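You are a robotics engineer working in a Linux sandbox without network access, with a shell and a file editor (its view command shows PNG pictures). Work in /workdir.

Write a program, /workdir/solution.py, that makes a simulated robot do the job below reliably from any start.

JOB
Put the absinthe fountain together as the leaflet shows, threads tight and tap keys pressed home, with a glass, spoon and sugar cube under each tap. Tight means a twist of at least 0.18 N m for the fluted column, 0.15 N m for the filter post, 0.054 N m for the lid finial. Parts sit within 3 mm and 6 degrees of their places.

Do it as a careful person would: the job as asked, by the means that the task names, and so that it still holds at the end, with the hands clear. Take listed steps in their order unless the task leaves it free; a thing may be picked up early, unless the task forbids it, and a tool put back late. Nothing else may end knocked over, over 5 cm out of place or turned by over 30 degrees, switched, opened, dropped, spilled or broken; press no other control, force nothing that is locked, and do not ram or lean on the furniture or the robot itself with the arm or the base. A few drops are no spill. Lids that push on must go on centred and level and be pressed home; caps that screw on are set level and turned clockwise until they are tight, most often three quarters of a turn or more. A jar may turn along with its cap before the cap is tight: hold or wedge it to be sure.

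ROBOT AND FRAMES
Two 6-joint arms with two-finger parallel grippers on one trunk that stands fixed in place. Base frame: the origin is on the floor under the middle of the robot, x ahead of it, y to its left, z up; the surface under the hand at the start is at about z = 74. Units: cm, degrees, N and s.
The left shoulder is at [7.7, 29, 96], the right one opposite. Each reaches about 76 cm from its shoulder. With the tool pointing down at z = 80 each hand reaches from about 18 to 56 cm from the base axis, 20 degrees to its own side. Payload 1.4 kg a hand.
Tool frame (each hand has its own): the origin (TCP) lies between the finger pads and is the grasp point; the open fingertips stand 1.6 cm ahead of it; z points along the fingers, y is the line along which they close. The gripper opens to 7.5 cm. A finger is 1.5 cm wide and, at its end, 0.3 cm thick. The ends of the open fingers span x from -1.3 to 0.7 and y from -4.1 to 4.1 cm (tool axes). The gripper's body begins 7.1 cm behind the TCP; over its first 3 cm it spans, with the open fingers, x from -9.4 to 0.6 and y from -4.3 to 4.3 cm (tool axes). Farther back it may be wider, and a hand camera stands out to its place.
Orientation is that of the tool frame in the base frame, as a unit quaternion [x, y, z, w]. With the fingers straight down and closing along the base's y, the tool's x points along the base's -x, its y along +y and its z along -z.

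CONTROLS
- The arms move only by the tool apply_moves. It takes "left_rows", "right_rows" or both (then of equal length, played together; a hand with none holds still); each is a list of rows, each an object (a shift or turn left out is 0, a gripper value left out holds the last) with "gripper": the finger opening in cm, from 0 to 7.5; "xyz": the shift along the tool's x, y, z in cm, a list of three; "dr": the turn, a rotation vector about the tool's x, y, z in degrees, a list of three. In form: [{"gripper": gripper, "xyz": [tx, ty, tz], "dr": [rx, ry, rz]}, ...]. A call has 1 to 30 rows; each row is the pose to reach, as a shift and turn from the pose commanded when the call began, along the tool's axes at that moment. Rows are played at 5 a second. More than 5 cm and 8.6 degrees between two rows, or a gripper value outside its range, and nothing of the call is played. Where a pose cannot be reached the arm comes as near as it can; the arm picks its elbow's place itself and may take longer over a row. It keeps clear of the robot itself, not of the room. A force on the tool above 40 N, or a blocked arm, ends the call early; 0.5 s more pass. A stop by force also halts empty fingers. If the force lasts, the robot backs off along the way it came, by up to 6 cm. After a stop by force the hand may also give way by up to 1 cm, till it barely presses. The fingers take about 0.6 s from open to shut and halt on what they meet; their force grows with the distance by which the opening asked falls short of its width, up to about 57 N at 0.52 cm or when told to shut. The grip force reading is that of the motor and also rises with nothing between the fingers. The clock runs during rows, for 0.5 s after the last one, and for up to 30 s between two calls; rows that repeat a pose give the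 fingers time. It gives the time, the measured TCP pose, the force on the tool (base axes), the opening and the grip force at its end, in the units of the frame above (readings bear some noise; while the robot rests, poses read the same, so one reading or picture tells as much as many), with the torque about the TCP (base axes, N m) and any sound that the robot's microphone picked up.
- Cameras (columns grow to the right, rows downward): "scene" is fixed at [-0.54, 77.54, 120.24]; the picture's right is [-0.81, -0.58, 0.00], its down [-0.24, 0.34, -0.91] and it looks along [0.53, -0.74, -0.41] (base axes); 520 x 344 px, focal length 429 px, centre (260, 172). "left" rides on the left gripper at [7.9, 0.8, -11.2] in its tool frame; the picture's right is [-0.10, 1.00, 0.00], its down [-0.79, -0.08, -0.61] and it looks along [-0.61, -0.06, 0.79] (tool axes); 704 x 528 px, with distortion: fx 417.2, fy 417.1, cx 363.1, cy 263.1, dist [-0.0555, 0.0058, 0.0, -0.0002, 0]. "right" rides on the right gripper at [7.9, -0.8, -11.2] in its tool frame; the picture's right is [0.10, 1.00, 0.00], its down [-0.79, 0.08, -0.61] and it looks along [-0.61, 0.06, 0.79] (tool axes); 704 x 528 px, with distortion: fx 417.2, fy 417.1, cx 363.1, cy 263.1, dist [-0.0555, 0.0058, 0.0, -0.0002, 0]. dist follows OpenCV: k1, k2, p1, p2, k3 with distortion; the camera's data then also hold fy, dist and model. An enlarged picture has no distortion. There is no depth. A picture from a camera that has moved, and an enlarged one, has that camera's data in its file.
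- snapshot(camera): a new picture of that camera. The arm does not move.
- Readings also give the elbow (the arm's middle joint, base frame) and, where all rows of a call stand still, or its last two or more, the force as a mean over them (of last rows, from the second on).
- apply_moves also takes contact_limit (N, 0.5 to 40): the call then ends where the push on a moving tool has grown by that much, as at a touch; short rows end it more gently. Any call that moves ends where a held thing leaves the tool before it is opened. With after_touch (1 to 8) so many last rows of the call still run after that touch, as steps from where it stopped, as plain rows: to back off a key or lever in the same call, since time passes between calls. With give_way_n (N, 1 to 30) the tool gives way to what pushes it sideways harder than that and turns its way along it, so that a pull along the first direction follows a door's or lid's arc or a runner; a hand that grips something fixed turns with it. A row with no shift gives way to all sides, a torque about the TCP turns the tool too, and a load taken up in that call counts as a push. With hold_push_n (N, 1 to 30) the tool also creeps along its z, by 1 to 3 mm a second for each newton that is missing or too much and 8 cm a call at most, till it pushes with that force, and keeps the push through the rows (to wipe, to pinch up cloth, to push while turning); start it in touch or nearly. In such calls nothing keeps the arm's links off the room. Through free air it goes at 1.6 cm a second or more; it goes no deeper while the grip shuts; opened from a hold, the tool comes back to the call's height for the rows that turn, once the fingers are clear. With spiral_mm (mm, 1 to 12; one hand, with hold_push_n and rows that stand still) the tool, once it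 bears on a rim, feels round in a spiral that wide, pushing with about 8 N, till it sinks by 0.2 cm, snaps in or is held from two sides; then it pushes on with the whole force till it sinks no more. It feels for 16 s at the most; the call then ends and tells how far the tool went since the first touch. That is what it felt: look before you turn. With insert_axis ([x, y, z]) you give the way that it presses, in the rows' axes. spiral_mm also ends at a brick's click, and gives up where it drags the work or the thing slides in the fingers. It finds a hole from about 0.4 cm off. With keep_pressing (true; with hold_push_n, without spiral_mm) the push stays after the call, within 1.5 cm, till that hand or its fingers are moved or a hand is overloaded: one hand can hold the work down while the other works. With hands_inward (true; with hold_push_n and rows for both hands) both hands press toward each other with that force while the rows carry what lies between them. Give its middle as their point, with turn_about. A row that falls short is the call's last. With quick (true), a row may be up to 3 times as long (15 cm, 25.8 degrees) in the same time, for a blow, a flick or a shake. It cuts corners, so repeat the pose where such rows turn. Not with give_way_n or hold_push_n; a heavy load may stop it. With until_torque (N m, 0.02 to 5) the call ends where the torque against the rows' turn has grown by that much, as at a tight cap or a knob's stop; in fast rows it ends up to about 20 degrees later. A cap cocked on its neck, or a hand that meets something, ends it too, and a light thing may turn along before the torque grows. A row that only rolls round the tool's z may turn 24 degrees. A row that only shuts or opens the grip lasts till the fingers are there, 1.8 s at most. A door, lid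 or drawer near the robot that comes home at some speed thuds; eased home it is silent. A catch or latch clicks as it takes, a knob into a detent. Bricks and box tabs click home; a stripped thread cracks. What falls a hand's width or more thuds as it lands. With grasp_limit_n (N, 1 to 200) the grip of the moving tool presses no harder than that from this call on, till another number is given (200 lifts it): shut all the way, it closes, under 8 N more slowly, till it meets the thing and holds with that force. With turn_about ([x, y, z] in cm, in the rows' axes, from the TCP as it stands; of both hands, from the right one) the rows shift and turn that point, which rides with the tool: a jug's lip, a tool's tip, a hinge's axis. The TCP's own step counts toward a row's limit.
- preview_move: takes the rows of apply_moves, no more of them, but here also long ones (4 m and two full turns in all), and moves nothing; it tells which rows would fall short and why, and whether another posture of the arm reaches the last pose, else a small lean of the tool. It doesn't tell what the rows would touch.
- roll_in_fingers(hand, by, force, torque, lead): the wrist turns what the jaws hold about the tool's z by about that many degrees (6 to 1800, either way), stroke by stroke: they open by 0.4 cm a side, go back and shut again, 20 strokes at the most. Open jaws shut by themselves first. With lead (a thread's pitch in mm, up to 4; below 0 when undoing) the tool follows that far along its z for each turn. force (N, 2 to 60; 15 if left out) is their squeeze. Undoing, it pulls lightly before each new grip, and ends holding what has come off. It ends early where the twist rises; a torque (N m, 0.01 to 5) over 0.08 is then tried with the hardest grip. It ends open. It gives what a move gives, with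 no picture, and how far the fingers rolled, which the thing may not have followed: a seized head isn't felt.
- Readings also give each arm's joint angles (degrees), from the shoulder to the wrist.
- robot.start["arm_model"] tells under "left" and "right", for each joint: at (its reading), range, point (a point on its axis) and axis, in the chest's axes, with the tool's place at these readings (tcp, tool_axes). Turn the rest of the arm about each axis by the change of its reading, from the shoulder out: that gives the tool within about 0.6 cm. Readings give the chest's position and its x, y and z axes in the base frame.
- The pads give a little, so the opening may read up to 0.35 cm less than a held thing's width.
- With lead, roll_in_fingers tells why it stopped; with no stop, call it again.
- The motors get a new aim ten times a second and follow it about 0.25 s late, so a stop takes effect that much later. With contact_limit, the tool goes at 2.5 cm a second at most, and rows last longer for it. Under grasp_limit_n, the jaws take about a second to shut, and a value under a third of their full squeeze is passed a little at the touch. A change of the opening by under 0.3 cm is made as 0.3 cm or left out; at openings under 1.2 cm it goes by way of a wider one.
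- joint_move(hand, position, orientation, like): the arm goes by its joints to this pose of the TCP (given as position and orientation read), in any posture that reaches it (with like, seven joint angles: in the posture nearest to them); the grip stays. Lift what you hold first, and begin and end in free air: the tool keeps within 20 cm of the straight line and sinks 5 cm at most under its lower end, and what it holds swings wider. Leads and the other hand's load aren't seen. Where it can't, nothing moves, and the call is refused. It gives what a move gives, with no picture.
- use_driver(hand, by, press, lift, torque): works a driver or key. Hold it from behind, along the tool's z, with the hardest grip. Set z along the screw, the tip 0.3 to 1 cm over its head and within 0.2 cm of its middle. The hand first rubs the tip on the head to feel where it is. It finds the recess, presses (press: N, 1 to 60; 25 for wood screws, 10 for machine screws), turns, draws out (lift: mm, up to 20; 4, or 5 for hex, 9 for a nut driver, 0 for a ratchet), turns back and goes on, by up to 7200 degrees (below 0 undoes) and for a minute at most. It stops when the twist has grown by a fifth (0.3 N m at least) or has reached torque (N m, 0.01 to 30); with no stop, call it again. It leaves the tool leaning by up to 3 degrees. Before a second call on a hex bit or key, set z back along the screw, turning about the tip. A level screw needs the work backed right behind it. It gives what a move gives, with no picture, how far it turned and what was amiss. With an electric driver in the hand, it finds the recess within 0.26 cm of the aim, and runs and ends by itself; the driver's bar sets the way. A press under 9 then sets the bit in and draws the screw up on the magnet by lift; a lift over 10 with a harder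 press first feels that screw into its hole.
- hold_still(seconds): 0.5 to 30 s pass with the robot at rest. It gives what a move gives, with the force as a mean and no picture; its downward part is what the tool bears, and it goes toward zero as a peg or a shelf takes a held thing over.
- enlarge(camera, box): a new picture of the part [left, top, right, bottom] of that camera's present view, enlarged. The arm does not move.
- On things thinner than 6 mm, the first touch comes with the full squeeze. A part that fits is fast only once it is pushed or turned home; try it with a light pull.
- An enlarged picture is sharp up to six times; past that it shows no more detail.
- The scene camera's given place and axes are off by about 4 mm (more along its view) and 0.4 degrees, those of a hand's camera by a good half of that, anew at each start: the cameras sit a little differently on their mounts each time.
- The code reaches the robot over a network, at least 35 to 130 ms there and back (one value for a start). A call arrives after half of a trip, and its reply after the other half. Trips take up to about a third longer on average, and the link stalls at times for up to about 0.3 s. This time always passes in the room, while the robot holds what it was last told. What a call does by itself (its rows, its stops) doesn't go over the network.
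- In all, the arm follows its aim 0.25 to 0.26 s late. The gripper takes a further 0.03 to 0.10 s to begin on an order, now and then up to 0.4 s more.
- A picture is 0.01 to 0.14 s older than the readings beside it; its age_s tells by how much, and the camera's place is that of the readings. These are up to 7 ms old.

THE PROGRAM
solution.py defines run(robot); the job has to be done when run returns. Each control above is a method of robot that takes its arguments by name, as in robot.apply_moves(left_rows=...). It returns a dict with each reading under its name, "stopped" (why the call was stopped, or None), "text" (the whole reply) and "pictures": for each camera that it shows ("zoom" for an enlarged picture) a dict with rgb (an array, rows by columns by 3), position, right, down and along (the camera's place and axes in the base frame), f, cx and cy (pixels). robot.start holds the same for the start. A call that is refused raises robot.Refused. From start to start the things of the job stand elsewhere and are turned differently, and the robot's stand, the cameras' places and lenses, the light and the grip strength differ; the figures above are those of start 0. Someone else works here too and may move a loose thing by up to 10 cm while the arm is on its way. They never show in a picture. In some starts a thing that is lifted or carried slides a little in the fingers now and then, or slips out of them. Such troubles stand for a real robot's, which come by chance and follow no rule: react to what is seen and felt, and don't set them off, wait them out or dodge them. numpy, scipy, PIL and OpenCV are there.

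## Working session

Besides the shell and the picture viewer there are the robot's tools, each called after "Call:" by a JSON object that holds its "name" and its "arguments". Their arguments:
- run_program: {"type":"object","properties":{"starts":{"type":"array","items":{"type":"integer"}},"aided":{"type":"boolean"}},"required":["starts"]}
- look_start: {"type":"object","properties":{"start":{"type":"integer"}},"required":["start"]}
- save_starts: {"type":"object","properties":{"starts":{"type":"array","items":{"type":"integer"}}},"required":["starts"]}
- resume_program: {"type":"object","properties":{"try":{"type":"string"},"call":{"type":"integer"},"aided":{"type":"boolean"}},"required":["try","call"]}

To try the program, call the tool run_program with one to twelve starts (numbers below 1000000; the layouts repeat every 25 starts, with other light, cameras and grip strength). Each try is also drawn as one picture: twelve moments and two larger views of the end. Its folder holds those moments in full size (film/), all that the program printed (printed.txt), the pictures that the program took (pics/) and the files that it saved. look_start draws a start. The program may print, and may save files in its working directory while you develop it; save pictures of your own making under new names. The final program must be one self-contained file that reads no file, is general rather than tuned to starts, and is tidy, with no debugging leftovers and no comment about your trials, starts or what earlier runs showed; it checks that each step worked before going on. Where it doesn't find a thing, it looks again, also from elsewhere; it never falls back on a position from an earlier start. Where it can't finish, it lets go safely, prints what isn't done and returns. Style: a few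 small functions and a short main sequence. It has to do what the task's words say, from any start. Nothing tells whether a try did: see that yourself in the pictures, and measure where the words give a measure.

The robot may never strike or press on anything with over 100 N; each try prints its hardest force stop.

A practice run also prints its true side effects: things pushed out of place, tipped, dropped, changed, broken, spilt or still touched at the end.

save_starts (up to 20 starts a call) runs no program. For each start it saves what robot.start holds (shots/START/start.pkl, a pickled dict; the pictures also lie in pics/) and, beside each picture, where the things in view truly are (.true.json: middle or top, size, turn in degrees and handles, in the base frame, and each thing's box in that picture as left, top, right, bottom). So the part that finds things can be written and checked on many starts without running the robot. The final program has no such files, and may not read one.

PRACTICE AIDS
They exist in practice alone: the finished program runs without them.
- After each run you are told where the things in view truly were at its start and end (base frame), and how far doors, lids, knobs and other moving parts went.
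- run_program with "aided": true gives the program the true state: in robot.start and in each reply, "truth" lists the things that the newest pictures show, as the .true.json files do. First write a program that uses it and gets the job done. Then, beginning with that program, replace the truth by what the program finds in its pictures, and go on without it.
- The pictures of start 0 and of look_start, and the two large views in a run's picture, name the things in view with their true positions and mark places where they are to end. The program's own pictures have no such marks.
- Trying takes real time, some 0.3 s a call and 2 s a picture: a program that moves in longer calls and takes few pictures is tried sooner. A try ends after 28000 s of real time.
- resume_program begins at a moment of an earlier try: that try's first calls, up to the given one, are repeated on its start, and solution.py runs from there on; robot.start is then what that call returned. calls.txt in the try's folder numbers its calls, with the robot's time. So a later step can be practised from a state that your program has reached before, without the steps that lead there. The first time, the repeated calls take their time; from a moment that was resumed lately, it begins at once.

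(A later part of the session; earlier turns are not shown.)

```bash
cd /workdir; cat src/m_hands.py
```

```text
# ---------------------------------------------------------------- picking and placing

# How far above their seats the threads and tapers catch.
CATCH = {"column": 0.5, "post": 0.6, "finial": 0.4, "key": 0.5}
# Parts that nothing guides to their places.
PERCHED = ("glass", "spoon", "sugar")
TAP = 10  # from the column


def unsettle(base):
    """Allows for the shift of a base that lies loose, after work on it."""
    if base.kind in ("crosspiece", "lid", "saucer", "glass", "spoon"):
        base.loosen([0.2, 0.2, 1.5, 0.08, 0.08, 0.02] if base.kind != "crosspiece" else [0.1, 0.1, 2.5, 0, 0, 0])


def inspect(world, cameras, thing):
    """Measures a thing and what it stands on; gives how well it fitted."""
    return world.look(cameras, [t for t in (thing.parent, thing) if t in world.things], points_of(thing))[thing]


def confirm(world, arm, thing):
    """Measures a thing from both hands, and makes sure that it is there."""
    if inspect(world, [arm.camera, arm.other.camera], thing) < SEEN:
        raise Lost(thing, f"the {thing.kind} is not where it should be")


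def reach_for(world, arm, thing, hold, grip):
    """Puts the open fingers round a thing. The tool follows what is seen of its place and heading."""
    planned, under = thing.pose @ grip, ground(thing.shape, thing.pose)

    def target():
        T = ground(thing.shape, thing.pose) @ inv(under) @ planned
        return over_table(moved(T, apply(thing.pose, grip[:3, 3])), hold.opening)

    arm.approach(hold.away(planned), hold.opening)
    if thing.parent is None:
        thing.loosen([0, 0, 2, 0.15, 0.15, 0])
    confirm(world, arm, thing)
    arm.hold = hold
    arm.settle(hold.away(target(), 2), near=0.2, tries=3)
    inspect(world, [arm.camera], thing)
    arm.settle(target(), near=0.12, tries=3)


def draw_back(arm, opening, pressing=True):
    """Opens the fingers, and takes them away from what they are round."""
    hold, arm.hold, arm.held = arm.hold, None, None
    if pressing:
        arm.follow([arm.tool.angles])
    arm.grip(opening)
    arm.glide(hold.away(arm.tool.pose), 0.7)


def pick(world, move):
    """Takes a thing and lifts it."""
    thing, arm, hold, lift = move.thing, move.arm, move.hold, lift_of(move.thing)
    reach_for(world, arm, thing, hold, move.grip)
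    if points_of(thing)[:, 2].max() < TABLE + 0.5:  # so flat a thing is only caught by fingertips on the table
        arm.slide(rise(-0.25) @ arm.tool.pose, 0.2)
    with contextlib.suppress(Lost):  # the thing may swing round as the fingers shut
        arm.grip(0, hold.squeeze)
    arm.grip(0, rows=1)
    if not hold.fits(arm.opening):
        raise Lost(thing, f"missed the {thing.kind}")
    thing.hand_over(arm.tool)
    thing.loosen([1.5, 1.5, 2, 0.08, 0.15, 0.08])
    arm.held, arm.move = thing, move
    arm.glide(rise(lift) @ arm.tool.pose, 0.5)
    if hold.use != "grab":
        inspect(world, [arm.camera], thing)


def offset(place, seat, thing):
    """How far a thing is from its seat, in the place's axes."""
    return apply(inv(place.pose), thing.position) - seat[:3, 3]


def height_over(place, seat, thing):
    return offset(place, seat, thing)[2]


def stage(world, arm, place, seat):
    """Takes the held thing to where it has most room, a little above its place.

    What goes near a glass is checked for a slide in the fingers before the way gets narrow.
    """
    for whole in (False, True) if arm.held.kind in PERCHED else (True,):
        space = Space(arm, postures=())
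        poses = [place.pose @ rise(place.entry + height) @ seat @ inv(arm.held.local) for height in (0.5, 1, 1.5, 2)]
        arm.approach(max(poses, key=lambda T: space.room(arm.solve(T)) if arm.slack(arm.postures(T)) > 3 else -9), None, whole)
        if not whole:
            inspect(world, [arm.camera], arm.held)


def align(world, arm, place, seat, height, near):
    """Brings the held thing to that height over its seat."""
    thing, base, cameras = arm.held, place.base, [arm.camera, arm.other.camera, world.scene]
    subjects = lineage(base)[1 if thing.kind == "sugar" else 0::-1] + [thing]
    radius = 3.3 if thing.kind in PERCHED else np.clip(thing.shape.cloud[:, 1].max(), 1.6, 5)
    for _ in range(5):
        top = height_over(place, seat, thing) + 1.8
        focus = apply(place.pose, np.r_[circle(radius, top, n=12), circle(radius, place.entry - 1.5, n=12)])
        scores = world.look(cameras, subjects, focus)
        if scores[base] < 0.5 and world.scene in cameras:
            if not has_stayed(world, world.plinth):
                raise Lost(world.plinth, "the fountain has been moved")
            if scores[base] < SEEN and base.kind in SETTING:
                confirm(world, arm, base)
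        if scores[thing] < SEEN + 0.05 * (not thing.shape.clear):
            thing.loosen([6, 6, 6, 0.4, 0.1, 0.4])
            continue
        above, cameras = place.pose @ rise(height) @ seat, cameras[:2]
        miss = apply(inv(above), thing.position)
        if norm(miss[:2]) < near and abs(miss[2]) < 0.2 and norm(turn_of(inv(above) @ thing.pose)) < 1.2:
            return
        arm.settle(above @ inv(thing.local), thing.local[:3, 3], near * 0.7)


def lower(arm, place, seat, height, push=0, step=0.25):
    """Lowers the held thing to that height over its seat; gives the height that it got to."""
    arm.slide(place.pose @ rise(height) @ seat @ inv(arm.held.local), step, push)
    *aside, height = offset(place, seat, arm.held)
    if norm(aside) > 1.2:
        arm.slide(rise(place.entry + 1 - height) @ arm.tool.pose, 0.4)
        raise Lost(place.base, f"the {arm.held.kind} has been drawn aside")
    return height


def feel_round(arm, place, seat, radius):
    """Slides the held thing in a spiral over what it rests on, pressing lightly."""
    t = np.linspace(0, 1, 29)[1:]
    height, turns = height_over(place, seat, arm.held) - 0.3, 6 * np.pi * t ** 0.8
    path = [arm.solve(place.pose @ pose((r * np.cos(a), r * np.sin(a), height)) @ seat @ inv(arm.held.local))
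            for r, a in zip(radius * np.minimum(0.3 + t, 5 - 5 * t), turns)]
    arm.follow([q for q in path if q is not None])


def thread_on(arm, place, seat):
    """Lowers the held thing onto its pin or into its recess, feeling for the way if need be. Gives whether it is down."""
    stop = CATCH.get(arm.held.kind, 0)
    first, inside = max(place.entry - 0.7, stop - 0.15), max(place.entry - 0.35, stop + 0.2)
    down = stop + 0.2, stop + 0.2, stop + 0.2 if stop else np.clip(0.42 * place.entry, 0.2, 0.8)
    for radius in (0.3, 0.55, None):
        if lower(arm, place, seat, first) < inside:
            if any(lower(arm, place, seat, stop, push, 0.4) < height for push, height in zip((0.7, 2, 4), down)):
                return True
        if radius:
            feel_round(arm, place, seat, radius)
    return False


def perch(arm, place, seat):
    """Brings the held thing down to a hair above its seat, anew from above while it ends up aside. Gives whether it is there."""
    aim = hair = 0.06 * UP
    for near in (0.07, 0.07, 0.08, 0.09, 0.1, 0.12):
        arm.slide(place.pose @ pose(aim) @ seat @ inv(arm.held.local), 0.15)
        miss = offset(place, seat, arm.held) - hair
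        if norm(miss[:2]) < near and miss[2] < 0.13:
            return True
        aim = np.clip(aim - 0.5 * miss, -0.2, 0.2)
        arm.slide(rise(0.4) @ arm.tool.pose, 0.2)
    return False


def insert(world, arm, place, seat):
    """Threads the held thing onto its place, or sets it on it; seat is its pose in the place's axes."""
    thing, entry = arm.held, place.entry
    stage(world, arm, place, seat)
    thing.loosen([2, 2, 2, 0.15, 0.1, 0.15])
    unsettle(place.base)
    for _ in range(4):
        align(world, arm, place, seat, entry + (0.5 if entry == 0 else 0.35), 0.1 if thing.kind in PERCHED else 0.07)
        if (perch if thing.kind in PERCHED else thread_on)(arm, place, seat):
            return
        arm.glide(place.pose @ rise(entry + 0.4) @ seat @ inv(thing.local), 0.4)
        thing.loosen([1, 1, 1, 0.08, 0.06, 0.08])
    raise Failed(f"the {thing.kind} does not go in")


def set_down(arm, T):
    """Sets the held thing down on the table, at that pose."""
    goal = T @ inv(arm.held.local)
    arm.approach(rise(2) @ goal)
    arm.settle(rise(2) @ goal, near=0.15, tries=2)
    arm.slide(rise(-0.15) @ goal, 0.2)


def deliver(world, arm, place, seat):
    """Puts the held thing at a place, lets go of it and sees where it has come to rest."""
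    thing, hold, base = arm.held, arm.hold, place.base
    if base is None:
        set_down(arm, place.pose @ seat)
        thing.put(None, place.seat, spread_of(thing.kind, place.seat) * (1, 1, 1, 0.5, 0.5, 1))
    else:
        insert(world, arm, place, seat)
        thing.put(base, place.seat @ rise(CATCH.get(thing.kind, 0)), [1.2, 1.2, 3, 0.15, 0.15, 0.15])
        unsettle(base)
    draw_back(arm, min(WIDE, arm.opening + 0.9), base is None or thing.kind not in PERCHED[1:])
    if hold.use == "grab":
        raise Lost(thing, f"the {thing.kind} may have rolled")
    confirm(world, arm, thing)


def attend(world, move):
    """Has the other hand watch the place that a move leads to."""
    thing, place = move.thing, move.place
    start, goal = thing.pose @ move.grip, place.pose @ move.pose @ move.grip
    tools = [rise(place.entry) @ goal, rise(place.entry + 2) @ goal, goal, start, rise(lift_of(thing)) @ start]
    watch(world, move.arm, [thing, place.base], apply(place.pose, place.entry * UP), tools + [move.hold.away(T) for T in tools])


def carry(world, move):
    """Makes one planned move."""
    attend(world, move)
    pick(world, move)
    deliver(world, move.arm, move.place, move.pose)


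def get_rid(world, arm, places):
    """Puts the held thing at the best of some places that its grip allows. Gives whether there was one."""
    thing, hold = arm.held, arm.hold
    spaces = spaces_for(world, [thing] + [place.base for place in places])
    spaces[arm].load = spaces[arm].load[:0]
    options = [(value, place, X @ hold.pose @ inv(arm.move.grip)) for place in places
               for value, X in ways(spaces, thing, place.pose, [(arm, hold)], place.entry + 0.5, True).values()]
    if options:
        _, place, X = max(options, key=lambda option: option[0])
        arm.move = arm.move._replace(place=place, pose=X)
        attend(world, arm.move)
        deliver(world, arm, place, X)
    return bool(options)


# ---------------------------------------------------------------- screwing and pressing

# Each thread's pitch, the twist at which to stop, the squeeze that bears it, and the push on the part.
# The push on the finial keeps the lid from turning with it.
THREADS = {"column": (0.125, 0.3, 52, 1), "post": (0.125, 0.18, 36, 1), "finial": (0.1, 0.08, 35, 12)}


def plan_strokes(world, thing):
    """The arm, the hold and the widest free arc of headings (clockwise) for turning a part on its thread."""
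    spaces, turns, plans = spaces_for(world, [thing, thing.place.base]), np.arange(360, -360, -6), []
    spins = np.array([spin(turn) for turn in turns[:60]])
    for arm, hold in itertools.product(world.arms, [h for h in HOLDS[thing.kind] if h.use == "fit" and h.width > 2]):
        poses = thing.place.pose @ spins @ hold.pose
        q = arm.postures(np.array([poses, rise(1.2) @ poses, hold.away(rise(1) @ poses)]))
        free = [slack > 4 and spaces[arm].room(posture, [hold.width + 0.8]) > 0.3
                for posture, slack in zip(q[0], arm.slack(q[:2]).min(0))]
        for ok, run in itertools.groupby(range(120), lambda i: free[i % 60]):
            run = list(run)
            cut = max(0, len(run) - 23) // 2
            arc = turns[run[cut:len(run) - cut]]
            if ok and len(arc) > 3 and arm.slack(q[2, run[len(run) // 2] % 60]) > 2:
                plans.append((np.log(len(arc)) + 0.02 * cut - hold.cost / 2 + whim(thing), arm, hold, arc))
    if not plans:
        raise Failed(f"can't reach the {thing.kind} to turn it")
    return max(plans, key=lambda plan: plan[0])[1:]


def arc_path(arm, thing, arc):
    path = [arm.solve(thing.pose @ spin(turn) @ arm.hold.pose) for turn in arc]
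    if any(q is None for q in path):
        raise Failed(f"can't reach the {thing.kind} to turn it")
    return path


def stroke(arm, thing, arc, step, pitch, torque, squeeze, push):
    """Turns a part through an arc, or till it resists, and comes back with open fingers. Gives whether it resisted."""
    path, end, resists = arc_path(arm, thing, arc), len(arc) - 1, False
    ahead = arc_path(arm, thing, np.arange(arc[-1], arc[0], step)[::-1])
    arm.follow(path[:1], push, 0, True, grasp_limit_n=squeeze)
    if not arm.hold.fits(arm.opening):
        raise Failed(f"missed the {thing.kind}")
    try:
        arm.follow(ahead + path[-1:] * 2, [push] * len(ahead) + [0, 0], until_torque=torque)
    except Resisted:
        end, resists = np.argmin(np.linalg.norm(path - arm.tool.angles, axis=1)), True
    arm.follow(path[end::-1] + path[:1], 0, arm.hold.width + 0.8, True)
    arm.trim(path[0])
    gap = height_over(thing.place, np.eye(4), thing)
    thing.local = rise(-np.clip(gap, 0, pitch * (arc[0] - arc[end]) / 360)) @ thing.local
    return resists


def screw(world, thing):
    """Turns a part till it has gone all the way down and twice resists with more than the twist that makes it tight.

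    The upper parts go slowly at the end, so that they don't take the crosspiece round with them.
    """
    (pitch, torque, squeeze, push), place, gentle = THREADS[thing.kind], thing.place, thing.kind != "column"
    arm, hold, arc = plan_strokes(world, thing)
    tools = [thing.pose @ spin(turn) @ hold.pose for turn in np.roll(np.linspace(arc[0], arc[-1], 5), 3)]
    watch(world, arm, [thing, place.base], thing.position, tools + [hold.away(T) for T in tools])
    reach_for(world, arm, thing, hold, spin(arc[len(arc) // 2]) @ hold.pose)
    arm.follow(arc_path(arm, thing, arc[len(arc) // 2::-1]), 0, hold.width + 0.8, True)
    gap, stops = height_over(place, np.eye(4), thing), 0
    for _ in range(int(2.5 * CATCH[thing.kind] / pitch) + 5):
        count, step = 1 + (299 if gap > 0.05 else 120) // (arc[0] - arc[-1]), 3 if gentle and gap < 0.22 else 6
        resists = any(stroke(arm, thing, arc, step, pitch, torque, squeeze, push) for _ in range(count))
        thing.put(place.base, rise(height_over(place, np.eye(4), thing)) @ place.seat, [0.3, 0.3, 0, 0.03, 0.03, 0.1])
        unsettle(place.base)
        inspect(world, [arm.other.camera, arm.camera], thing)
        before, gap = gap, height_over(place, np.eye(4), thing)
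        stops = (stops + resists) * (gap < 0.25)
        if stops > 1 or resists and stops and stroke(arm, thing, arc[:5], 1 if gentle else 6, pitch, torque, squeeze, push):
            arm.follow(arc_path(arm, thing, arc[:len(arc) // 2 + 1]))
            return draw_back(arm, arm.opening)
        if before - gap < 0.4 * pitch:
            squeeze, push = min(1.15 * squeeze, 60), min(1.15 * push, 16)
    raise Failed(f"the {thing.kind} does not come tight")


def reach_round(world, thing, choices):
    """Puts a hand round a mounted part in the best of some holds, while the other one watches. Gives the arm."""
    options = ways(spaces_for(world, [thing, thing.parent]), thing, thing.pose, itertools.product(world.arms, choices), 0)
    if not options:
        raise Failed(f"can't reach the {thing.kind}")
    (arm, hold), (_, X) = max(options.items(), key=lambda option: option[1][0])
    tool = thing.pose @ X @ hold.pose
    watch(world, arm, [thing, thing.parent], tool[:3, 3], [tool, hold.away(tool)])
    reach_for(world, arm, thing, hold, X @ hold.pose)
    return arm


TAP_HOLDS = holds((TAP, 0, 2.5), (0, 36, 66), 0.5, 1.7, 12, yaws=range(150, 211, 15))


def skew(world, crosspiece, spread):
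    """How far the crosspiece is seen to be turned from its place."""
    crosspiece.loosen([0, 0, spread, 0, 0, 0])
    inspect(world, world.cameras, crosspiece)
    return wrap(heading((inv(crosspiece.place.pose) @ crosspiece.pose)[:3, 0]), 180)


def square_up(world, crosspiece):
    """Turns the crosspiece back by one of its taps, if work on the parts above has taken it round."""
    if abs(skew(world, crosspiece, 4)) < 1.5:
        return
    arm = reach_round(world, crosspiece, TAP_HOLDS)
    arm.grip(0, arm.hold.squeeze)
    for _ in range(4):
        turn = skew(world, crosspiece, 1.5)
        if abs(turn) < 0.7:
            break
        arm.glide(crosspiece.pose @ spin(-turn) @ inv(crosspiece.pose) @ arm.tool.pose, 0.25)
        crosspiece.local = crosspiece.local @ spin(-turn)
    draw_back(arm, arm.hold.opening)


# A key goes home when it is squeezed together with the spout under it.
PINCHES = [Hold(aimed(0.7 * UP, yaw, 0, roll), 0, 0.7, 4.7, 36, 2.4) for yaw in range(0, 180, 10) for roll in (90, -90)]


def press_home(world, key):
    """Presses a key into its tap, till it snaps in or the fingers tell that it is all the way down."""
    arm = reach_round(world, key, PINCHES)
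    if not any("snap" in arm.grip(0, squeeze, rows=6)["text"] or 4.3 < arm.opening < 4.6 for squeeze in (arm.hold.squeeze, 60)):
        raise Failed("the key does not go home")
    draw_back(arm, arm.hold.opening)
    key.put(key.parent, key.place.seat, [0.3, 0.3, 3, 0.03, 0.03, 0.15])
    confirm(world, arm, key)
```

```bash
cd /workdir; cat src/r_job.py
```

```text
# ---------------------------------------------------------------- the job

# The leaflet's steps: the part, what it goes on, its height on that, and how far above that the two first meet.
LEAFLET = [("foot", "plinth", 1.6, 3.4), ("column", "plinth", 3.8, 1.2), ("knop", "column", 10.8, 6.8),
           ("crosspiece", "column", 12.4, 5.2), ("gasket", "column", 15.4, 2.2), ("bowl", "column", 15.9, 1.7),
           ("post", "column", 16.3, 1.3), ("lid", "bowl", 8.4, 0.6), ("finial", "lid", 3.4, 1.0),
           ("key", "crosspiece", 1.8, 1.2), ("saucer", "plinth", 1.1, 0.5), ("glass", "saucer", 0.3, 1.1),
           ("spoon", "glass", 10.5, 0.0), ("sugar", "spoon", 0.2, 0.0)]
SETTING = ("saucer", "glass", "spoon", "sugar")
# Spoons lie across the plinth. The crosspiece is set ahead by the little that tightening the post drags it.
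YAWS = {"spoon": 90, "crosspiece": 0.8}


def find_things(world):
    """Finds all the things, and makes sure of the parts that were not clear."""
    world.wake()
    with world.aloft():
        take_stock(world, world.survey())
        for thing in world.things[1:]:
            if thing.kind in HOLDS and thing.doubtful and not is_there(world, thing):
                find_again(world, thing)


def assign_places(world):
    """Gives each part its place, and lists the parts in the leaflet's order; of a pair, the left or the farther one first."""
    def all_of(kind):
        return sorted((t for t in world.things if t.kind == kind), key=lambda t: -t.position[0 if kind == "spoon" else 1])

    for kind, base, height, entry in LEAFLET:
        parts, bases = all_of(kind), all_of(base)
        offsets = (TAP, -TAP) if len(parts) > len(bases) else (0, 0)
        for part, base, offset in zip(parts, bases * 2, offsets):
            part.home, part.place = part.pose, Place(base, pose((offset, 0, height), (0, 0, YAWS.get(kind, 0))), entry)
            world.loose.append(part)
    world.parts = list(world.loose)


def in_place(part, share):
    """Whether a part is at its place, within a share of the 3 mm and 6 degrees allowed.

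    What a pin guides gets more room; the crosspiece gets less, as its turn shifts the taps.
    """
    T = inv(part.place.pose) @ part.pose
    yaw = wrap(heading(T[:3, 0]), PERIODS.get(part.kind, 0.1)) * (2.5 if part.kind == "crosspiece" else 1)
    aside, above = norm(T[:2, 3]) / (1 if part.kind in SETTING else 2.5), T[2, 3] - 1.5 * CATCH.get(part.kind, 0)
    return part.parent is part.place.base and max(aside / 0.3, above / 0.4, np.hypot(lean(T), yaw) / 6) < share


def centre(world, place):
    """Shifts a place halfway from its base's middle to the spot under the tap, so that small errors don't add up."""
    T = inv(world.plinth.pose) @ place.base.pose
    x, _, z = apply(T, place.seat[2, 3] * UP)
    place.seat[:2, 3] = np.clip(apply(inv(T), (np.copysign(TAP, x), 0, z))[:2] / 2, -0.12, 0.12)


def fetch(world, part):
    """One move toward having a part at a place from which it can be taken later."""
    move = next_move(world, part, False)
    carry(world, move)
    return move.thing is part


def mount(world, part):
    """One step toward having a part at its place and fastened. Gives whether it is so."""
    if not in_place(part, min(0.55 + 0.05 * part.steps, 0.9) if part.steps < 13 else 3):
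        if part.kind in PERCHED:
            centre(world, part.place)
        carry(world, next_move(world, part))
        return False
    if part.kind == "post" and part.mishaps < 4:
        square_up(world, next(t for t in world.parts if t.kind == "crosspiece"))
    if part.kind in THREADS:
        screw(world, part)
    if part.kind == "key":
        press_home(world, part)
    return True


def free_hands(world, onward=False):
    """Puts down what the hands hold (onward: where it was to go, if they can), and takes them clear."""
    for arm in world.arms:
        thing = arm.held
        if thing and not (onward and get_rid(world, arm, [arm.move.place]) or get_rid(world, arm, free_places(world, thing))):
            raise Failed(f"found no room for the {thing.kind}")
        if arm.hold:
            draw_back(arm, arm.hold.opening)


def note_drop(arm):
    """The held thing has left the fingers: it has slid down to its seat, or lies on the table."""
    thing, place, arm.held = arm.held, arm.held.place, None
    if norm(apply(inv(place.pose), thing.position)[:2]) < 2:
        thing.put(place.base, place.seat, LOOSE * (2, 2, 1, 0.5, 0.5, 6))
    else:
        thing.put(None, ground(thing.shape, thing.pose), LOOSE)


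def let_go(arm):
    """Opens the empty fingers, and draws them back if there is room behind them."""
    behind = arm.solve(arm.hold.away(arm.tool.pose))
    if behind is not None and Space(arm, touching=arm.world.parts).room(behind) > 0.3:
        return draw_back(arm, arm.hold.opening)
    arm.grip(arm.hold.opening)
    arm.hold = None


def recover(world, mishap):
    """Makes good a step that went wrong, and what goes wrong in doing so."""
    lost = []
    for _ in range(4):
        print("Trouble:", mishap)
        thing = getattr(mishap, "thing", None)
        lost += [thing] * (thing not in lost + [None, world.plinth])
        try:
            for arm in world.arms:
                if thing and arm.held is thing:
                    note_drop(arm)
                if arm.hold and not arm.held:
                    let_go(arm)
            shifted = not has_stayed(world, world.plinth)
            if shifted:
                find_again(world, world.plinth)
            free_hands(world, shifted)
            while lost:
                find_again(world, lost[0])
                del lost[0]
            return
        except Failed as another:
            mishap = another
    raise mishap


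def attempt(world, step, part):
    """Takes one step for a part, and makes good what goes wrong. Gives what the step tells."""
    part.steps += 1
    if part.steps > 16:
        raise Failed(f"gave up on the {part.kind}")
    try:
        return step(world, part)
    except Failed as mishap:
        part.mishaps += 1
        recover(world, mishap)


def clear_ways(world):
    """Moves the parts that the rising fountain would shut off."""
    for part in world.parts:
        for _ in range(4):
            if not shut_off(world, part) or attempt(world, fetch, part):
                break


def review(world):
    """Looks at the table setting from several sides, and finds again what isn't seen there."""
    for sugar in world.parts[-2:]:
        stack = [part for part in world.parts if part.kind in SETTING and part in lineage(sugar)]
        focus = np.concatenate([points_of(part) for part in stack])
        for part in stack:
            unsettle(part)
        looks = [world.look([camera], stack, focus) for camera in world.circle_round(stack[1:], stack[1].centre, 2)]
        for part in stack:
            if looks and max(scores[part] for scores in looks) < SEEN:
                recover(world, Lost(part, f"the {part.kind} is not at its place"))


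def assemble(world):
    """Mounts the parts in order. Those of the table setting that are seen to have shifted are set again."""
    while world.loose:
        if attempt(world, mount, world.loose[0]):
            del world.loose[0]
        if not world.loose:
            review(world)
        world.loose = [part for part in world.parts if part in world.loose
                       or part.kind in SETTING and not in_place(part, min(0.7 + 0.04 * part.steps, 0.95) if part.steps < 13 else 3)]


def run(robot):
    world = World(robot)
    try:
        find_things(world)
        assign_places(world)
        clear_ways(world)
        assemble(world)
        amiss = ", ".join(part.kind for part in world.parts if part.kind in SETTING and not in_place(part, 1))
        print(f"Not quite at its place: {amiss}" if amiss else "The fountain is ready.")
    except (Failed, robot.Refused) as reason:
        print(f"Stopped: {reason}. Not done:", ", ".join(part.kind for part in world.loose) or "all of it")
    for finish in (free_hands, World.stand_back):
        with contextlib.suppress(Failed, robot.Refused):
            finish(world)
```

```bash
cd /workdir; cat src/f_motion.py src/g_world.py
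```

```text
# ---------------------------------------------------------------- moving the arms

STIFFNESS = np.radians([80, 78, 80, 11, 10, 10])  # N m per degree
DEAD_BAND = np.array([0.12, 0.4, 0.22, 0.17, 0.18, 0.19])
SLAB, TRUNK = box((-20, 16), (-45, 45), (78.5, 85.6), 50), box((-20, 5), (-14, 14), (70, 104), 50)
UNSEEN = thinned(box((17, 90), (-60, 60), (TABLE, TABLE + 20), 50).surface(2.5), 2)
MOUNT = Shape(bulk=[rod((0, 0, -10), (0, 0, 4), 4.6)], step=1.5)
WIDE = 7.5


def camera_pose(data):
    T = pose(data["position"])
    T[:3, :3] = Rotation.from_matrix(np.c_[data["right"], data["down"], data["along"]]).as_matrix()
    return T


class Arm:
    """One arm. Its methods take true poses and joint angles, and make up for the arm's errors."""

    def __init__(self, world, name, side):
        self.world, self.name, self.side = world, name, side
        start, belief = world.robot.start, world.belief
        self.origin = pose((6, 30 * side, 96))
        self.shoulder = Body(belief, "shoulder", self.origin, [0.5, 0.8, 0.5, 1.2, 0.8, 0.6])
        self.tool = Joints(belief, side, self.shoulder)
        self.held, self.hold, self.bias, self.squeeze = None, None, np.zeros(6), 200
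        self.sense(start)
        self.command = self.trimmed = self.tool.read
        mount = inv(self.origin @ forward(side, self.command)) @ camera_pose(start["pictures"][name])
        self.camera = Body(belief, name, mount, [0.25, 0.25, 0.25, 0.12, 0.12, 0.12], self.tool)

    @property
    def other(self):
        return next(arm for arm in self.world.arms if arm is not self)

    def sense(self, reply):
        q = np.delete(reply[self.name + "_joint angles"], 2)
        miss = reply[self.name + "_position"] - (self.origin @ forward(self.side, q))[:3, 3]
        q = q + np.degrees(np.linalg.pinv(levers(self.side, q).T) @ miss)
        self.opening = reply[self.name + "_grip_width"]
        self.tool.sense(q, -self.torques(q, 0))
        self.state = q, self.opening

    def torques(self, q, push):
        """The joint torques that bear the held thing and push down with that force."""
        if self.held is None:
            return levers(self.side, q) @ UP * -push / 100
        centre = apply(self.held.local, self.held.shape.middle)
        return levers(self.side, q, centre) @ UP * (WEIGHTS.get(self.held.kind, 0) - push) / 100

    def postures(self, poses):
        return inverse(self.side, inv(self.shoulder.pose) @ poses)

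    def solve(self, T):
        """The joint angles for a tool pose, or None if it is out of reach."""
        q = self.postures(T)
        return q if self.slack(q) > 0 else None

    def slack(self, q):
        """How many degrees are left to the nearest joint limit or singular posture."""
        q = q - self.tool.offsets
        return np.nan_to_num(np.minimum(q - LIMITS[:, 0], LIMITS[:, 1] - q).min(-1), nan=-99)

    def pose_at(self, q):
        return self.shoulder.pose @ forward(self.side, q)

    def bodywork(self, q=None):
        """The arm's shapes, and where they are now or in another posture."""
        frames = self.shoulder.pose @ (self.tool.frames if q is None else links(self.side, q))
        T = frames[-1] @ HOME_TOOL
        return ([(FINGERS[s], T @ pose((0, s * self.opening / 2, 0))) for s in (1, -1)] + [(PALM, T), (STALK, T)]
                + [(shape, frames[k]) for k, shape in LINKS.items()])

    def play(self, commands, opening=None, **options):
        """Sends joint commands as rows, with more rows between those that lie far apart."""
        rows, last = [], self.command
        for q in commands:
            step = untwist(inv(forward(self.side, last)) @ forward(self.side, q))
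            rows += list(np.linspace(last, q, int(max(norm(step[:3]) / 7.5, norm(step[3:]) / 4.4)) + 2)[1:])
            last = q
        grip = {} if opening is None else {"gripper": float(np.clip(opening, 0, WIDE))}
        for chunk in np.array_split(rows, (len(rows) + 29) // 30):
            steps = [untwist(inv(forward(self.side, self.command)) @ forward(self.side, q)) for q in chunk]
            reply = self.world.robot.apply_moves(
                **{self.name + "_rows": [{"xyz": list(s[3:]), "dr": list(s[:3]), **grip} for s in steps]}, **options)
            for arm in self.world.arms:
                arm.sense(reply)
            why, short = reply["stopped"], "out of reach" in reply["text"]
            self.command = chunk[-1]
            if why or short:
                self.relax()
            if short and abs(self.command - chunk[-1]).max() > 8:
                why = "the arm fell short"
            if why and "left the tool" in why:
                raise Lost(self.held, "a thing slipped from the fingers")
            if why:
                raise (Resisted if "torque grew" in why else Failed)(why)
        return reply

    def relax(self):
        """Commands the pose that the arm has got to; after a stop, the robot's own aim lies a little off it."""
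        self.command, robot = self.tool.read, self.world.robot
        T = self.origin @ forward(self.side, self.command)
        with contextlib.suppress(robot.Refused):
            self.sense(robot.joint_move(hand=self.name, position=list(T[:3, 3]), like=list(np.insert(self.command, 2, 0)),
                                        orientation=list(Rotation.from_matrix(T[:3, :3]).as_quat())))

    def bias_at(self, q):
        """What has been learnt of the command's error holds only near the posture where it was learnt."""
        return self.bias * np.exp(-(norm(q - self.trimmed) / 50) ** 2)

    def follow(self, path, push=0, opening=None, grip_first=False, **options):
        """Goes through true joint angles. The commands lead by the joints' friction and by the load."""
        commands, last, lead = [self.command] * grip_first, self.tool.angles, np.zeros(6)
        for q, force in zip(path, np.broadcast_to(push, len(path))):
            lead, last = np.clip(lead + (q - last) * 2.5, -DEAD_BAND, DEAD_BAND), q
            commands.append(self.tool.reading_for(q) + lead + self.bias_at(q) + self.torques(q, force) / STIFFNESS)
        return self.play(commands, opening, **options)

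    def line(self, start, goal, step=1.0):
        """Joint angles along the straight way between two poses, or None."""
        turn, shift = turn_of(inv(start) @ goal), goal[:3, 3] - start[:3, 3]
        n = int(max(norm(shift), norm(turn) / 4) / step) + 1
        path = [self.solve(moved(start @ pose(turn=turn * t), start[:3, 3] + shift * t)) for t in np.arange(1, n + 1) / n]
        return None if any(q is None for q in path) else path

    def slide(self, goal, step=1.0, push=0, **options):
        """Goes straight to a pose nearby."""
        path = self.line(self.tool.pose, goal, step)
        if path is None:
            raise Failed("a place is out of reach")
        return self.follow(path + path[-1:], push, **options)

    def glide(self, goal, step=1.0):
        """Goes straight to a pose in free air."""
        self.slide(goal, step)
        self.trim(self.solve(goal))

    def trim(self, wanted):
        """Learns from what a move in free air has left over."""
        if norm((self.pose_at(wanted) - self.tool.pose)[:3, 3]) > 2.5:
            self.relax()
            raise Failed("something holds the hand back")
        error = wanted - self.tool.angles
        self.bias, self.trimmed = np.clip(self.bias_at(wanted) + error - 0.7 * np.clip(error, -0.3, 0.3), -4, 4), wanted

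    def settle(self, goal, point=(0, 0, 0), near=0.07, tries=5):
        """Corrects the pose in free air till a point of the tool is where it should be."""
        for _ in range(tries):
            miss = apply(goal, point) - apply(self.tool.pose, point)
            if norm(miss * (1, 1, 0.5)) < near and norm(turn_of(inv(goal) @ self.tool.pose)) < 0.7:
                return
            self.glide(goal)

    def grip(self, opening, squeeze=None, rows=2):
        self.squeeze = squeeze or self.squeeze
        return self.play([self.command] * rows, opening, grasp_limit_n=self.squeeze)

    def soar(self):
        """Takes the hand as high as it gets on a straight way."""
        ways = [path for _, path, _ in Space(self).exits(self.tool.pose, self.tool.angles, 4, self.opening)]
        self.follow(max(ways, key=lambda path: self.pose_at(path[-1])[2, 3]))

    def travel(self, goal, opening=None, whole=True):
        """Goes to a pose by a way that keeps clear of everything; if not the whole way, then up to its narrow end."""
        space = Space(self, opening)
        out, rest, home = space.route(goal, 4.0)
        if out and len(space.openings) > 1:
            self.follow(out)
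            out = []
        rest += home * whole
        self.follow(out + rest + rest[-1:], opening=opening)
        self.trim(rest[-1])

    def approach(self, *way):
        """Travels to a pose. If need be, the other arm makes way for a while."""
        try:
            self.travel(*way)
        except Blocked:
            post = self.other.tool.pose
            self.world.park(self.other)
            self.travel(*way)
            with contextlib.suppress(Blocked):
                self.other.travel(post)


class Space:
    """What one arm has to keep clear of: the things, and the other arm in some postures (None: as it stands)."""

    def __init__(self, arm, opening=None, touching=(), postures=(None,), ignoring=()):
        self.arm = arm
        things = [t for t in arm.world.things if t is not arm.held and t not in ignoring]
        other = [apply(T, shape.cloud) for q in postures for shape, T in arm.other.bodywork(q)]
        other += [apply(a.shoulder.pose, MOUNT.cloud) for a in arm.world.arms] + [UNSEEN] * arm.world.wary
        self.trees = [cKDTree(np.concatenate([apply(t.pose, t.shape.cloud) for t in things if t not in spared] + other),
                              balanced_tree=False, compact_nodes=False) for spared in (touching, ())]
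        self.openings = [arm.opening] + ([] if opening is None or abs(opening - arm.opening) < 0.3 else [opening])
        self.load = np.zeros((0, 4))
        if arm.held:
            self.load = np.pad(apply(arm.held.local, thinned(arm.held.shape.cloud, 0.6)), ((0, 0), (0, 1)))

    def room(self, q, openings=None):
        """The least distance to anything, up to 5 cm. The fingers and their load may meet what they are to touch."""
        arm = self.arm
        frames = arm.shoulder.pose @ links(arm.side, q)
        T, widths = frames[-1] @ HOME_TOOL, openings or self.openings
        if arm.held and arm.held.kind == "glass" and lean(T @ arm.held.local) > 25:
            return -1
        fingers = np.concatenate([(FINGER_BALLS + (0, w / 2, 0, 0)) * (1, s, 1, 1) for w in widths for s in (1, -1)])
        room = min(5.0, 0.3 + 5 * (apply(T, fingers[:, :3])[:, 2].min() - TABLE))
        if T[0, 3] < 38 and T[2, 3] < 100:  # the robot guards its own stand by the readings
            hand, read = np.r_[fingers, PALM_BALLS], arm.origin @ forward(arm.side, q - arm.tool.offsets)
            room = min(room, SLAB.gap(apply(read, hand[:, :3])).min() - 0.7)
        groups = [(T, fingers), (T, self.load)], [(T, PALM_BALLS)] + [(frames[k], b) for k, b in LINK_BALLS.items()]
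        for tree, group, table in zip(self.trees, groups, (TABLE - 1.2, TABLE)):
            points = np.concatenate([apply(T, b[:, :3]) for T, b in group])
            gaps = np.min([tree.query(points, eps=0.15, distance_upper_bound=max(room, 0) + 1)[0], SLAB.gap(points) + 0.5,
                           TRUNK.gap(points), points[:, 2] - table], 0)
            room = min(room, (gaps - np.concatenate([b[:, 3] for _, b in group])).min())
        return room

    def walk(self, way, length, need, speed, openings=None):
        """Steps along a way (a function from 0..1 to joint angles), slowly where it is narrow; None if blocked."""
        path, t, step = [], 0.0, 0.5
        while t < 1:
            t = min(1.0, t + step / max(length, 0.01))
            q = way(t)
            room = -1 if q is None else self.room(q, openings)
            if room < need:
                return None
            path.append(q)
            step = np.clip(0.8 * room, 0.6, min(speed, step + 0.25 * speed, 0.7 + 0.5 * length * (1 - t)))
        return path

    def exits(self, T, q, speed, opening):
        """Straight ways out from a pose, each as (cost, path, room at its end)."""
        room = self.room(q, [opening])
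        out = [(0, [q], self.room(q))]
        back, level = -T[:3, 2], unit(-T[:3, 2] * (1, 1, 0) + 0.2 * T[:3, 0] * (1, 1, 0))
        shifts = [(UP * h, 0) for h in (3, 7, 12, 19)] + [(d * v, 0) for d in (5, 10) for v in (back, level)]
        for shift, tilt in shifts + [(UP * 10, 14), (UP * 10, 26), (UP * 7 + level * 7, 0)] if out[0][2] < 5 else []:
            turn = np.cross(UP, level) * tilt
            path = self.walk(lambda t: self.arm.solve(moved(pose(turn=t * turn) @ T, T[:3, 3] + t * shift)), norm(shift),
                             min(room - 0.25, 1) if room > 0.55 else room - 0.15, speed, [opening])
            if path:
                out.append((norm(shift) + tilt / 4, [q] + path, self.room(path[-1])))
        if max(end for _, _, end in out) < 0.7:
            ways = [lambda t, v=v: self.arm.solve(moved(T, T[:3, 3] + t * v)) for v in circle(6, 2, n=8)[:-1]]
            for way in ways + [lambda t: q + 0.3 * t * (HOME_ANGLES - q)]:
                path = self.walk(way, 12, room - 0.15, speed, [opening])
                out += [(12, [q] + path, self.room(path[-1]))] if path else []
        return out

    def sweep(self, stops, need, speed):
        """The way through some postures with all joints turning evenly, or None."""
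        path = []
        for a, b in zip(stops, stops[1:]):
            if min(self.room(a + (b - a) * t) for t in (0.5, 0.25, 0.75)) < need:
                return None
        for a, b in zip(stops, stops[1:]):
            poses = [forward(self.arm.side, q) for q in np.linspace(a, b, 5)]
            steps = [untwist(inv(x) @ y) for x, y in zip(poses, poses[1:])]
            length = 4 * max(max(norm(s[3:]), norm(s[:3]) / 1.9) for s in steps)
            part = self.walk(lambda t: a + (b - a) * t, length, need, speed)
            if part is None:
                return None
            path += part
        return path

    def detour(self, starts, ends, need, speed):
        """Lets ways branch out from two sets of postures till they meet. Gives the stops from a start to an end."""
        trees = [[q] for q in starts], [[q] for q in ends]
        for n in range(500):
            mine, theirs = trees[n % 2], trees[1 - n % 2]
            way, size = mine[int(len(mine) * RNG.random() ** 0.6)], RNG.choice((0.35, 1))
            T, swing = self.arm.pose_at(way[-1]), pose(turn=size * RNG.normal(0, (7, 7, 18)))
            q = self.arm.solve(moved(swing @ T, T[:3, 3] + size * RNG.normal((-3, 0, 2), 6)) if n % 4 < 2 else
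                               self.arm.pose_at(way[-1] + size * RNG.normal(0.15 * (HOME_ANGLES - way[-1]), 10)))
            if q is not None and self.room(q) > need and self.sweep([way[-1], q], need, speed):
                mine.append(way + [q])
                for other in sorted(theirs, key=lambda other: norm(other[-1] - q))[:2]:
                    if self.sweep([q, other[-1]], need, speed):
                        stops = (way + [q] + other[::-1])[::-1 if n % 2 else 1]
                        for k in range(len(stops) - 2, 0, -1):
                            if self.sweep([stops[k - 1], stops[k + 1]], need, speed):
                                del stops[k]
                        return stops

    def route(self, goal, speed):
        """The way to a pose in three parts: out from where the arm is, through the open, and in to the pose."""
        arm, end = self.arm, self.arm.solve(goal)
        if end is None or self.room(end, self.openings[-1:]) < 0.1:
            raise Blocked("a place is out of reach")
        exits = (self.exits(arm.tool.pose, arm.tool.angles, speed, self.openings[0]),
                 self.exits(goal, end, speed, self.openings[-1]))
        for need in (2.0, 1.2, 0.7):
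            outs, homes = ({tuple(path[-1]): (cost, path) for cost, path, room in side if room >= need} for side in exits)
            pairs = sorted(itertools.product(outs, homes), key=lambda pair: outs[pair[0]][0] + homes[pair[1]][0])
            stops = next((pair for pair in np.array(pairs) if self.sweep(pair, need, speed)), None)
            if pairs and stops is None:
                stops = self.detour(np.array(list(outs)), np.array(list(homes)), need, speed)
            between = stops is not None and self.sweep(stops, need - 0.3, speed)
            if between:
                return outs[tuple(stops[0])][1][1:], between, homes[tuple(stops[-1])][1][-2::-1]
        raise Blocked("found no free way")


# ---------------------------------------------------------------- the robot's picture of the world

WEIGHTS = {"foot": 1.8, "column": 1.8, "knop": 0.2, "crosspiece": 1.7, "bowl": 2.0, "post": 0.7, "lid": 1.4, "finial": 0.5,
           "key": 0.3, "saucer": 0.65, "glass": 1.4, "spoon": 0.25}
# Tool poses (x, y, z, yaw, pitch, roll) from which the left hand's camera covers its half of the table.
SURVEY = [(44, 4, 100, 0, 70, 25), (28, -4, 100, -60, 80, -25), (20, 4, 100, 30, 90, 0), (36, 14, 106, -10, 58, -15),
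          (44, 28, 100, 0, 60, 25), (48, 28, 104, -30, 70, -25), (44, 28, 100, 60, 80, -25), (36, 28, 100, 60, 88, -25),
          (20, 36, 100, -30, 80, 0), (32, 44, 100, -75, 88, -25)]
PARKED = (24, 42, 103, 20, 78, 0)
SEEN = 0.33  # the least score of a convincing fit
# Parts that shift easily and show clear edges. Where they fit poorly they are sought a little farther, as are held ones
# (those of glass only by the hand that holds them, since light bent in them makes false edges).
SHIFTY = ("foot", "knop", "crosspiece", "gasket", "post", "finial", "key", "saucer", "spoon", "sugar")


def mirrored(side, x, y, z, yaw, pitch, roll):
    return aimed((x, side * y, z), side * yaw, pitch, side * roll)


def lookouts(arm, point, slopes, distances):
    """Tool poses in reach from which the hand's camera looks at a point."""
    poses = []
    for yaw, slope, far in itertools.product(range(-120, 121, 15), slopes, distances):
        T = aimed((0, 0, 0), yaw, slope + 24)
        poses.append(moved(T, point - far * aimed(point, yaw, slope)[:3, 2] - (T @ arm.camera.local)[:3, 3]))
    return np.array(poses)[arm.slack(arm.postures(np.array(poses))) > 2]


def sight(camera, T, point, solids):
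    """How well a camera at T would see the room round a point, past some solids; and in which direction it would look."""
    (column, row), spots = camera.lens.project(apply(inv(T), point)), point + circle(1.2, n=8)[:-1]
    hidden = np.any([shape.hides(apply(inv(X), spots), apply(inv(X), T[:3, 3])) for shape, X in solids], 0)
    ray = point - T[:3, 3]
    return (1 - hidden.mean()) * (30 / norm(ray)) ** 0.4 * (40 < column < 660 and 40 < row < 260), unit(ray)


class World:
    """The arms, the cameras and the things on the table."""

    def __init__(self, robot):
        self.robot, self.belief, self.things, self.loose, self.wary = robot, Filter(), [], [], False
        self.arms = [Arm(self, "left", 1), Arm(self, "right", -1)]
        self.scene = Body(self.belief, "scene", camera_pose(robot.start["pictures"]["scene"]), [0.4] * 5 + [0.6])
        self.cameras = [self.scene] + [arm.camera for arm in self.arms]
        for camera in self.cameras:
            camera.lens = Picture(robot.start["pictures"][camera.kind], camera)

    def take(self, camera, box=None):
        """A new picture, enlarged if a box is given."""
        reply = self.robot.enlarge(camera=camera.kind, box=box) if box else self.robot.snapshot(camera=camera.kind)
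        picture = Picture(next(iter(reply["pictures"].values())), camera)
        picture.postures = [arm.state for arm in self.arms]
        return picture

    def wake(self):
        """Lifts the hands from where they start, and shuts them."""
        for arm in self.arms:
            arm.follow(np.linspace(arm.tool.angles, arm.tool.angles - (0, 11, 0, 0, 0, 0), 4), opening=0)

    def park(self, arm):
        goal = mirrored(arm.side, *PARKED)
        if norm(untwist(inv(goal) @ arm.tool.pose)) > 4:
            with contextlib.suppress(Blocked):
                arm.travel(goal, None if arm.held else 0)

    def free_arms(self):
        return [arm for arm in self.arms if arm.held is None]

    def stand_back(self):
        for arm in sorted(self.arms, key=lambda a: a.side * a.tool.pose[1, 3]):
            arm.soar()
            self.park(arm)

    @contextlib.contextmanager
    def aloft(self):
        """Keeps the hands above all things, while their places are in doubt."""
        was = self.wary
        if not was:
            self.stand_back()
        self.wary = True
        try:
            yield
        finally:
            self.wary = was

    def survey(self, jitter=0):
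        """Pictures of the whole table from both hands."""
        pictures = []
        for arm in self.free_arms():
            self.park(arm.other)
            for view in SURVEY:
                with contextlib.suppress(Failed):
                    arm.travel(mirrored(arm.side, *(view + jitter * RNG.normal(0, (2, 2, 0.5, 6, 2, 6)))))
                    pictures.append(self.take(arm.camera))
        return pictures

    def circle_round(self, subjects, point, count):
        """Takes the hands to places from which they look at a point on some things from different sides. Yields each one's camera."""
        solids, views, chosen = [(t.shape, t.pose) for t in self.things if t not in subjects] + [(SLAB, np.eye(4))], [], []
        for arm in self.free_arms():
            space = Space(arm, postures=())
            for T in lookouts(arm, point, (15, 28, 40, 52, 64), (32, 40, 48, 56)):
                if space.room(arm.solve(T)) > 2:
                    worth, ray = sight(arm.camera, T @ arm.camera.local, point, solids)
                    views.append([worth * (0.1 - ray[2]) ** 2 * RNG.uniform(0.8, 1), ray, arm, T])
        for _ in range(count if views else 0):
            worth, ray, arm, T = max(views, key=lambda view: view[0])
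            chosen += [(arm, T)] * bool(worth)
            for view in views:
                view[0] *= min(1, 1.5 * norm(view[1] - ray))
        for arm, T in sorted(chosen, key=lambda view: (view[0].side, view[1][1, 3])):
            with contextlib.suppress(Failed):
                self.park(arm.other)
                arm.travel(T, 0)
                yield arm.camera

    def blockers(self, camera, thing=None):
        """What may hide something from a camera, in its axes."""
        back = inv(camera.pose)
        solids = [(t.shape, t.pose) for t in self.things if t is not thing]
        for arm in self.arms:
            solids += arm.bodywork()[:3 if arm.camera is camera else None]
        return [(shape, back @ T) for shape, T in solids]

    def measure(self, picture, thing, least=SEEN, shape=None):
        """Fits a thing in a picture and, if that is convincing, corrects the estimates. Gives the fit."""
        T, H = self.belief.relative(thing, picture.camera)
        cov, blockers = H @ self.belief.cov @ H.T, self.blockers(picture.camera, thing)
        fit = Fit(picture, shape or thing.shape, T, cov, blockers)
        held = isinstance(thing.parent, Joints) and (thing.parent is picture.camera.parent or not thing.shape.clear)
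        if (held or thing.kind in SHIFTY) and 0 < fit.score < 0.55:
            slip = [3, 4, 3, 0.45, 0.2, 0.45] if held else [0.5, 0.5, 4, 0.25, 0.25, 0.1]
            wider = Fit(picture, thing.shape, T, cov + thing.doubt(slip), blockers)
            if wider.score > max(0.5, fit.score + 0.12):
                thing.loosen(slip)
                fit = wider
        if fit.score > least:
            self.belief.update(H, fit.weight, fit.pull)
        return fit

    def shown(self, camera, points):
        """Where some points are in a camera's view; those outside it or hidden by an arm are left out."""
        seen = apply(inv(camera.pose), points)
        keep = camera.lens.inside(camera.lens.project(seen)) & (seen[:, 2] > 3)
        for shape, T in self.blockers(camera)[len(self.things):]:
            keep[keep] = ~shape.hides(apply(inv(T), seen[keep]), inv(T)[:3, 3])
        return camera.lens.project(seen[keep]), seen[keep, 2]

    def close_up(self, camera, focus, margin=0.8):
        """An enlarged picture of the room round some points, or None if the camera sees too few of them."""
        (pixels, depths), size = self.shown(camera, focus), camera.lens.size
        if len(pixels) > 0.2 * len(focus):
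            share = np.clip(((np.ptp(pixels, axis=0) + 2 * margin * camera.lens.f / depths.mean()) / size).max(), 0.14, 1)
            corner = np.clip((pixels.min(0) + pixels.max(0) - share * size) / 2, 0, size * (1 - share))
            return self.take(camera, [int(v) for v in np.r_[corner, corner + share * size]])

    def look(self, cameras, things, focus):
        """Measures things in enlarged pictures. Gives each thing's best score."""
        scores = dict.fromkeys(things, 0.0)
        for picture in filter(None, (self.close_up(camera, focus) for camera in cameras)):
            for thing in things:
                scores[thing] = max(scores[thing], self.measure(picture, thing).score)
        return scores

    def recall(self, postures):
        """Lets the arms' models stand as they stood for an earlier picture."""
        for arm, (read, opening) in zip(self.arms, postures):
            arm.tool.sense(read)
            arm.opening = opening

    def place(self, picture):
        """Notes where a picture was taken from, and which of it the arms leave free."""
        self.recall(picture.postures)
        picture.pose, picture.free = picture.camera.pose, np.ones(picture.size[::-1], np.uint8)
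        for arm in self.arms:
            for shape, T in arm.bodywork()[:3 if arm.camera is picture.camera else None]:
                for solid in shape.solids:
                    corners = apply(inv(picture.pose) @ T, solid.hull.points)
                    if corners[:, 2].min() > 0.5:
                        outline = cv2.convexHull(picture.project(corners).astype(np.int32))
                        cv2.fillConvexPoly(picture.free, outline, 0)
        picture.free = cv2.erode(picture.free, np.ones((13, 13)), borderValue=0)
```

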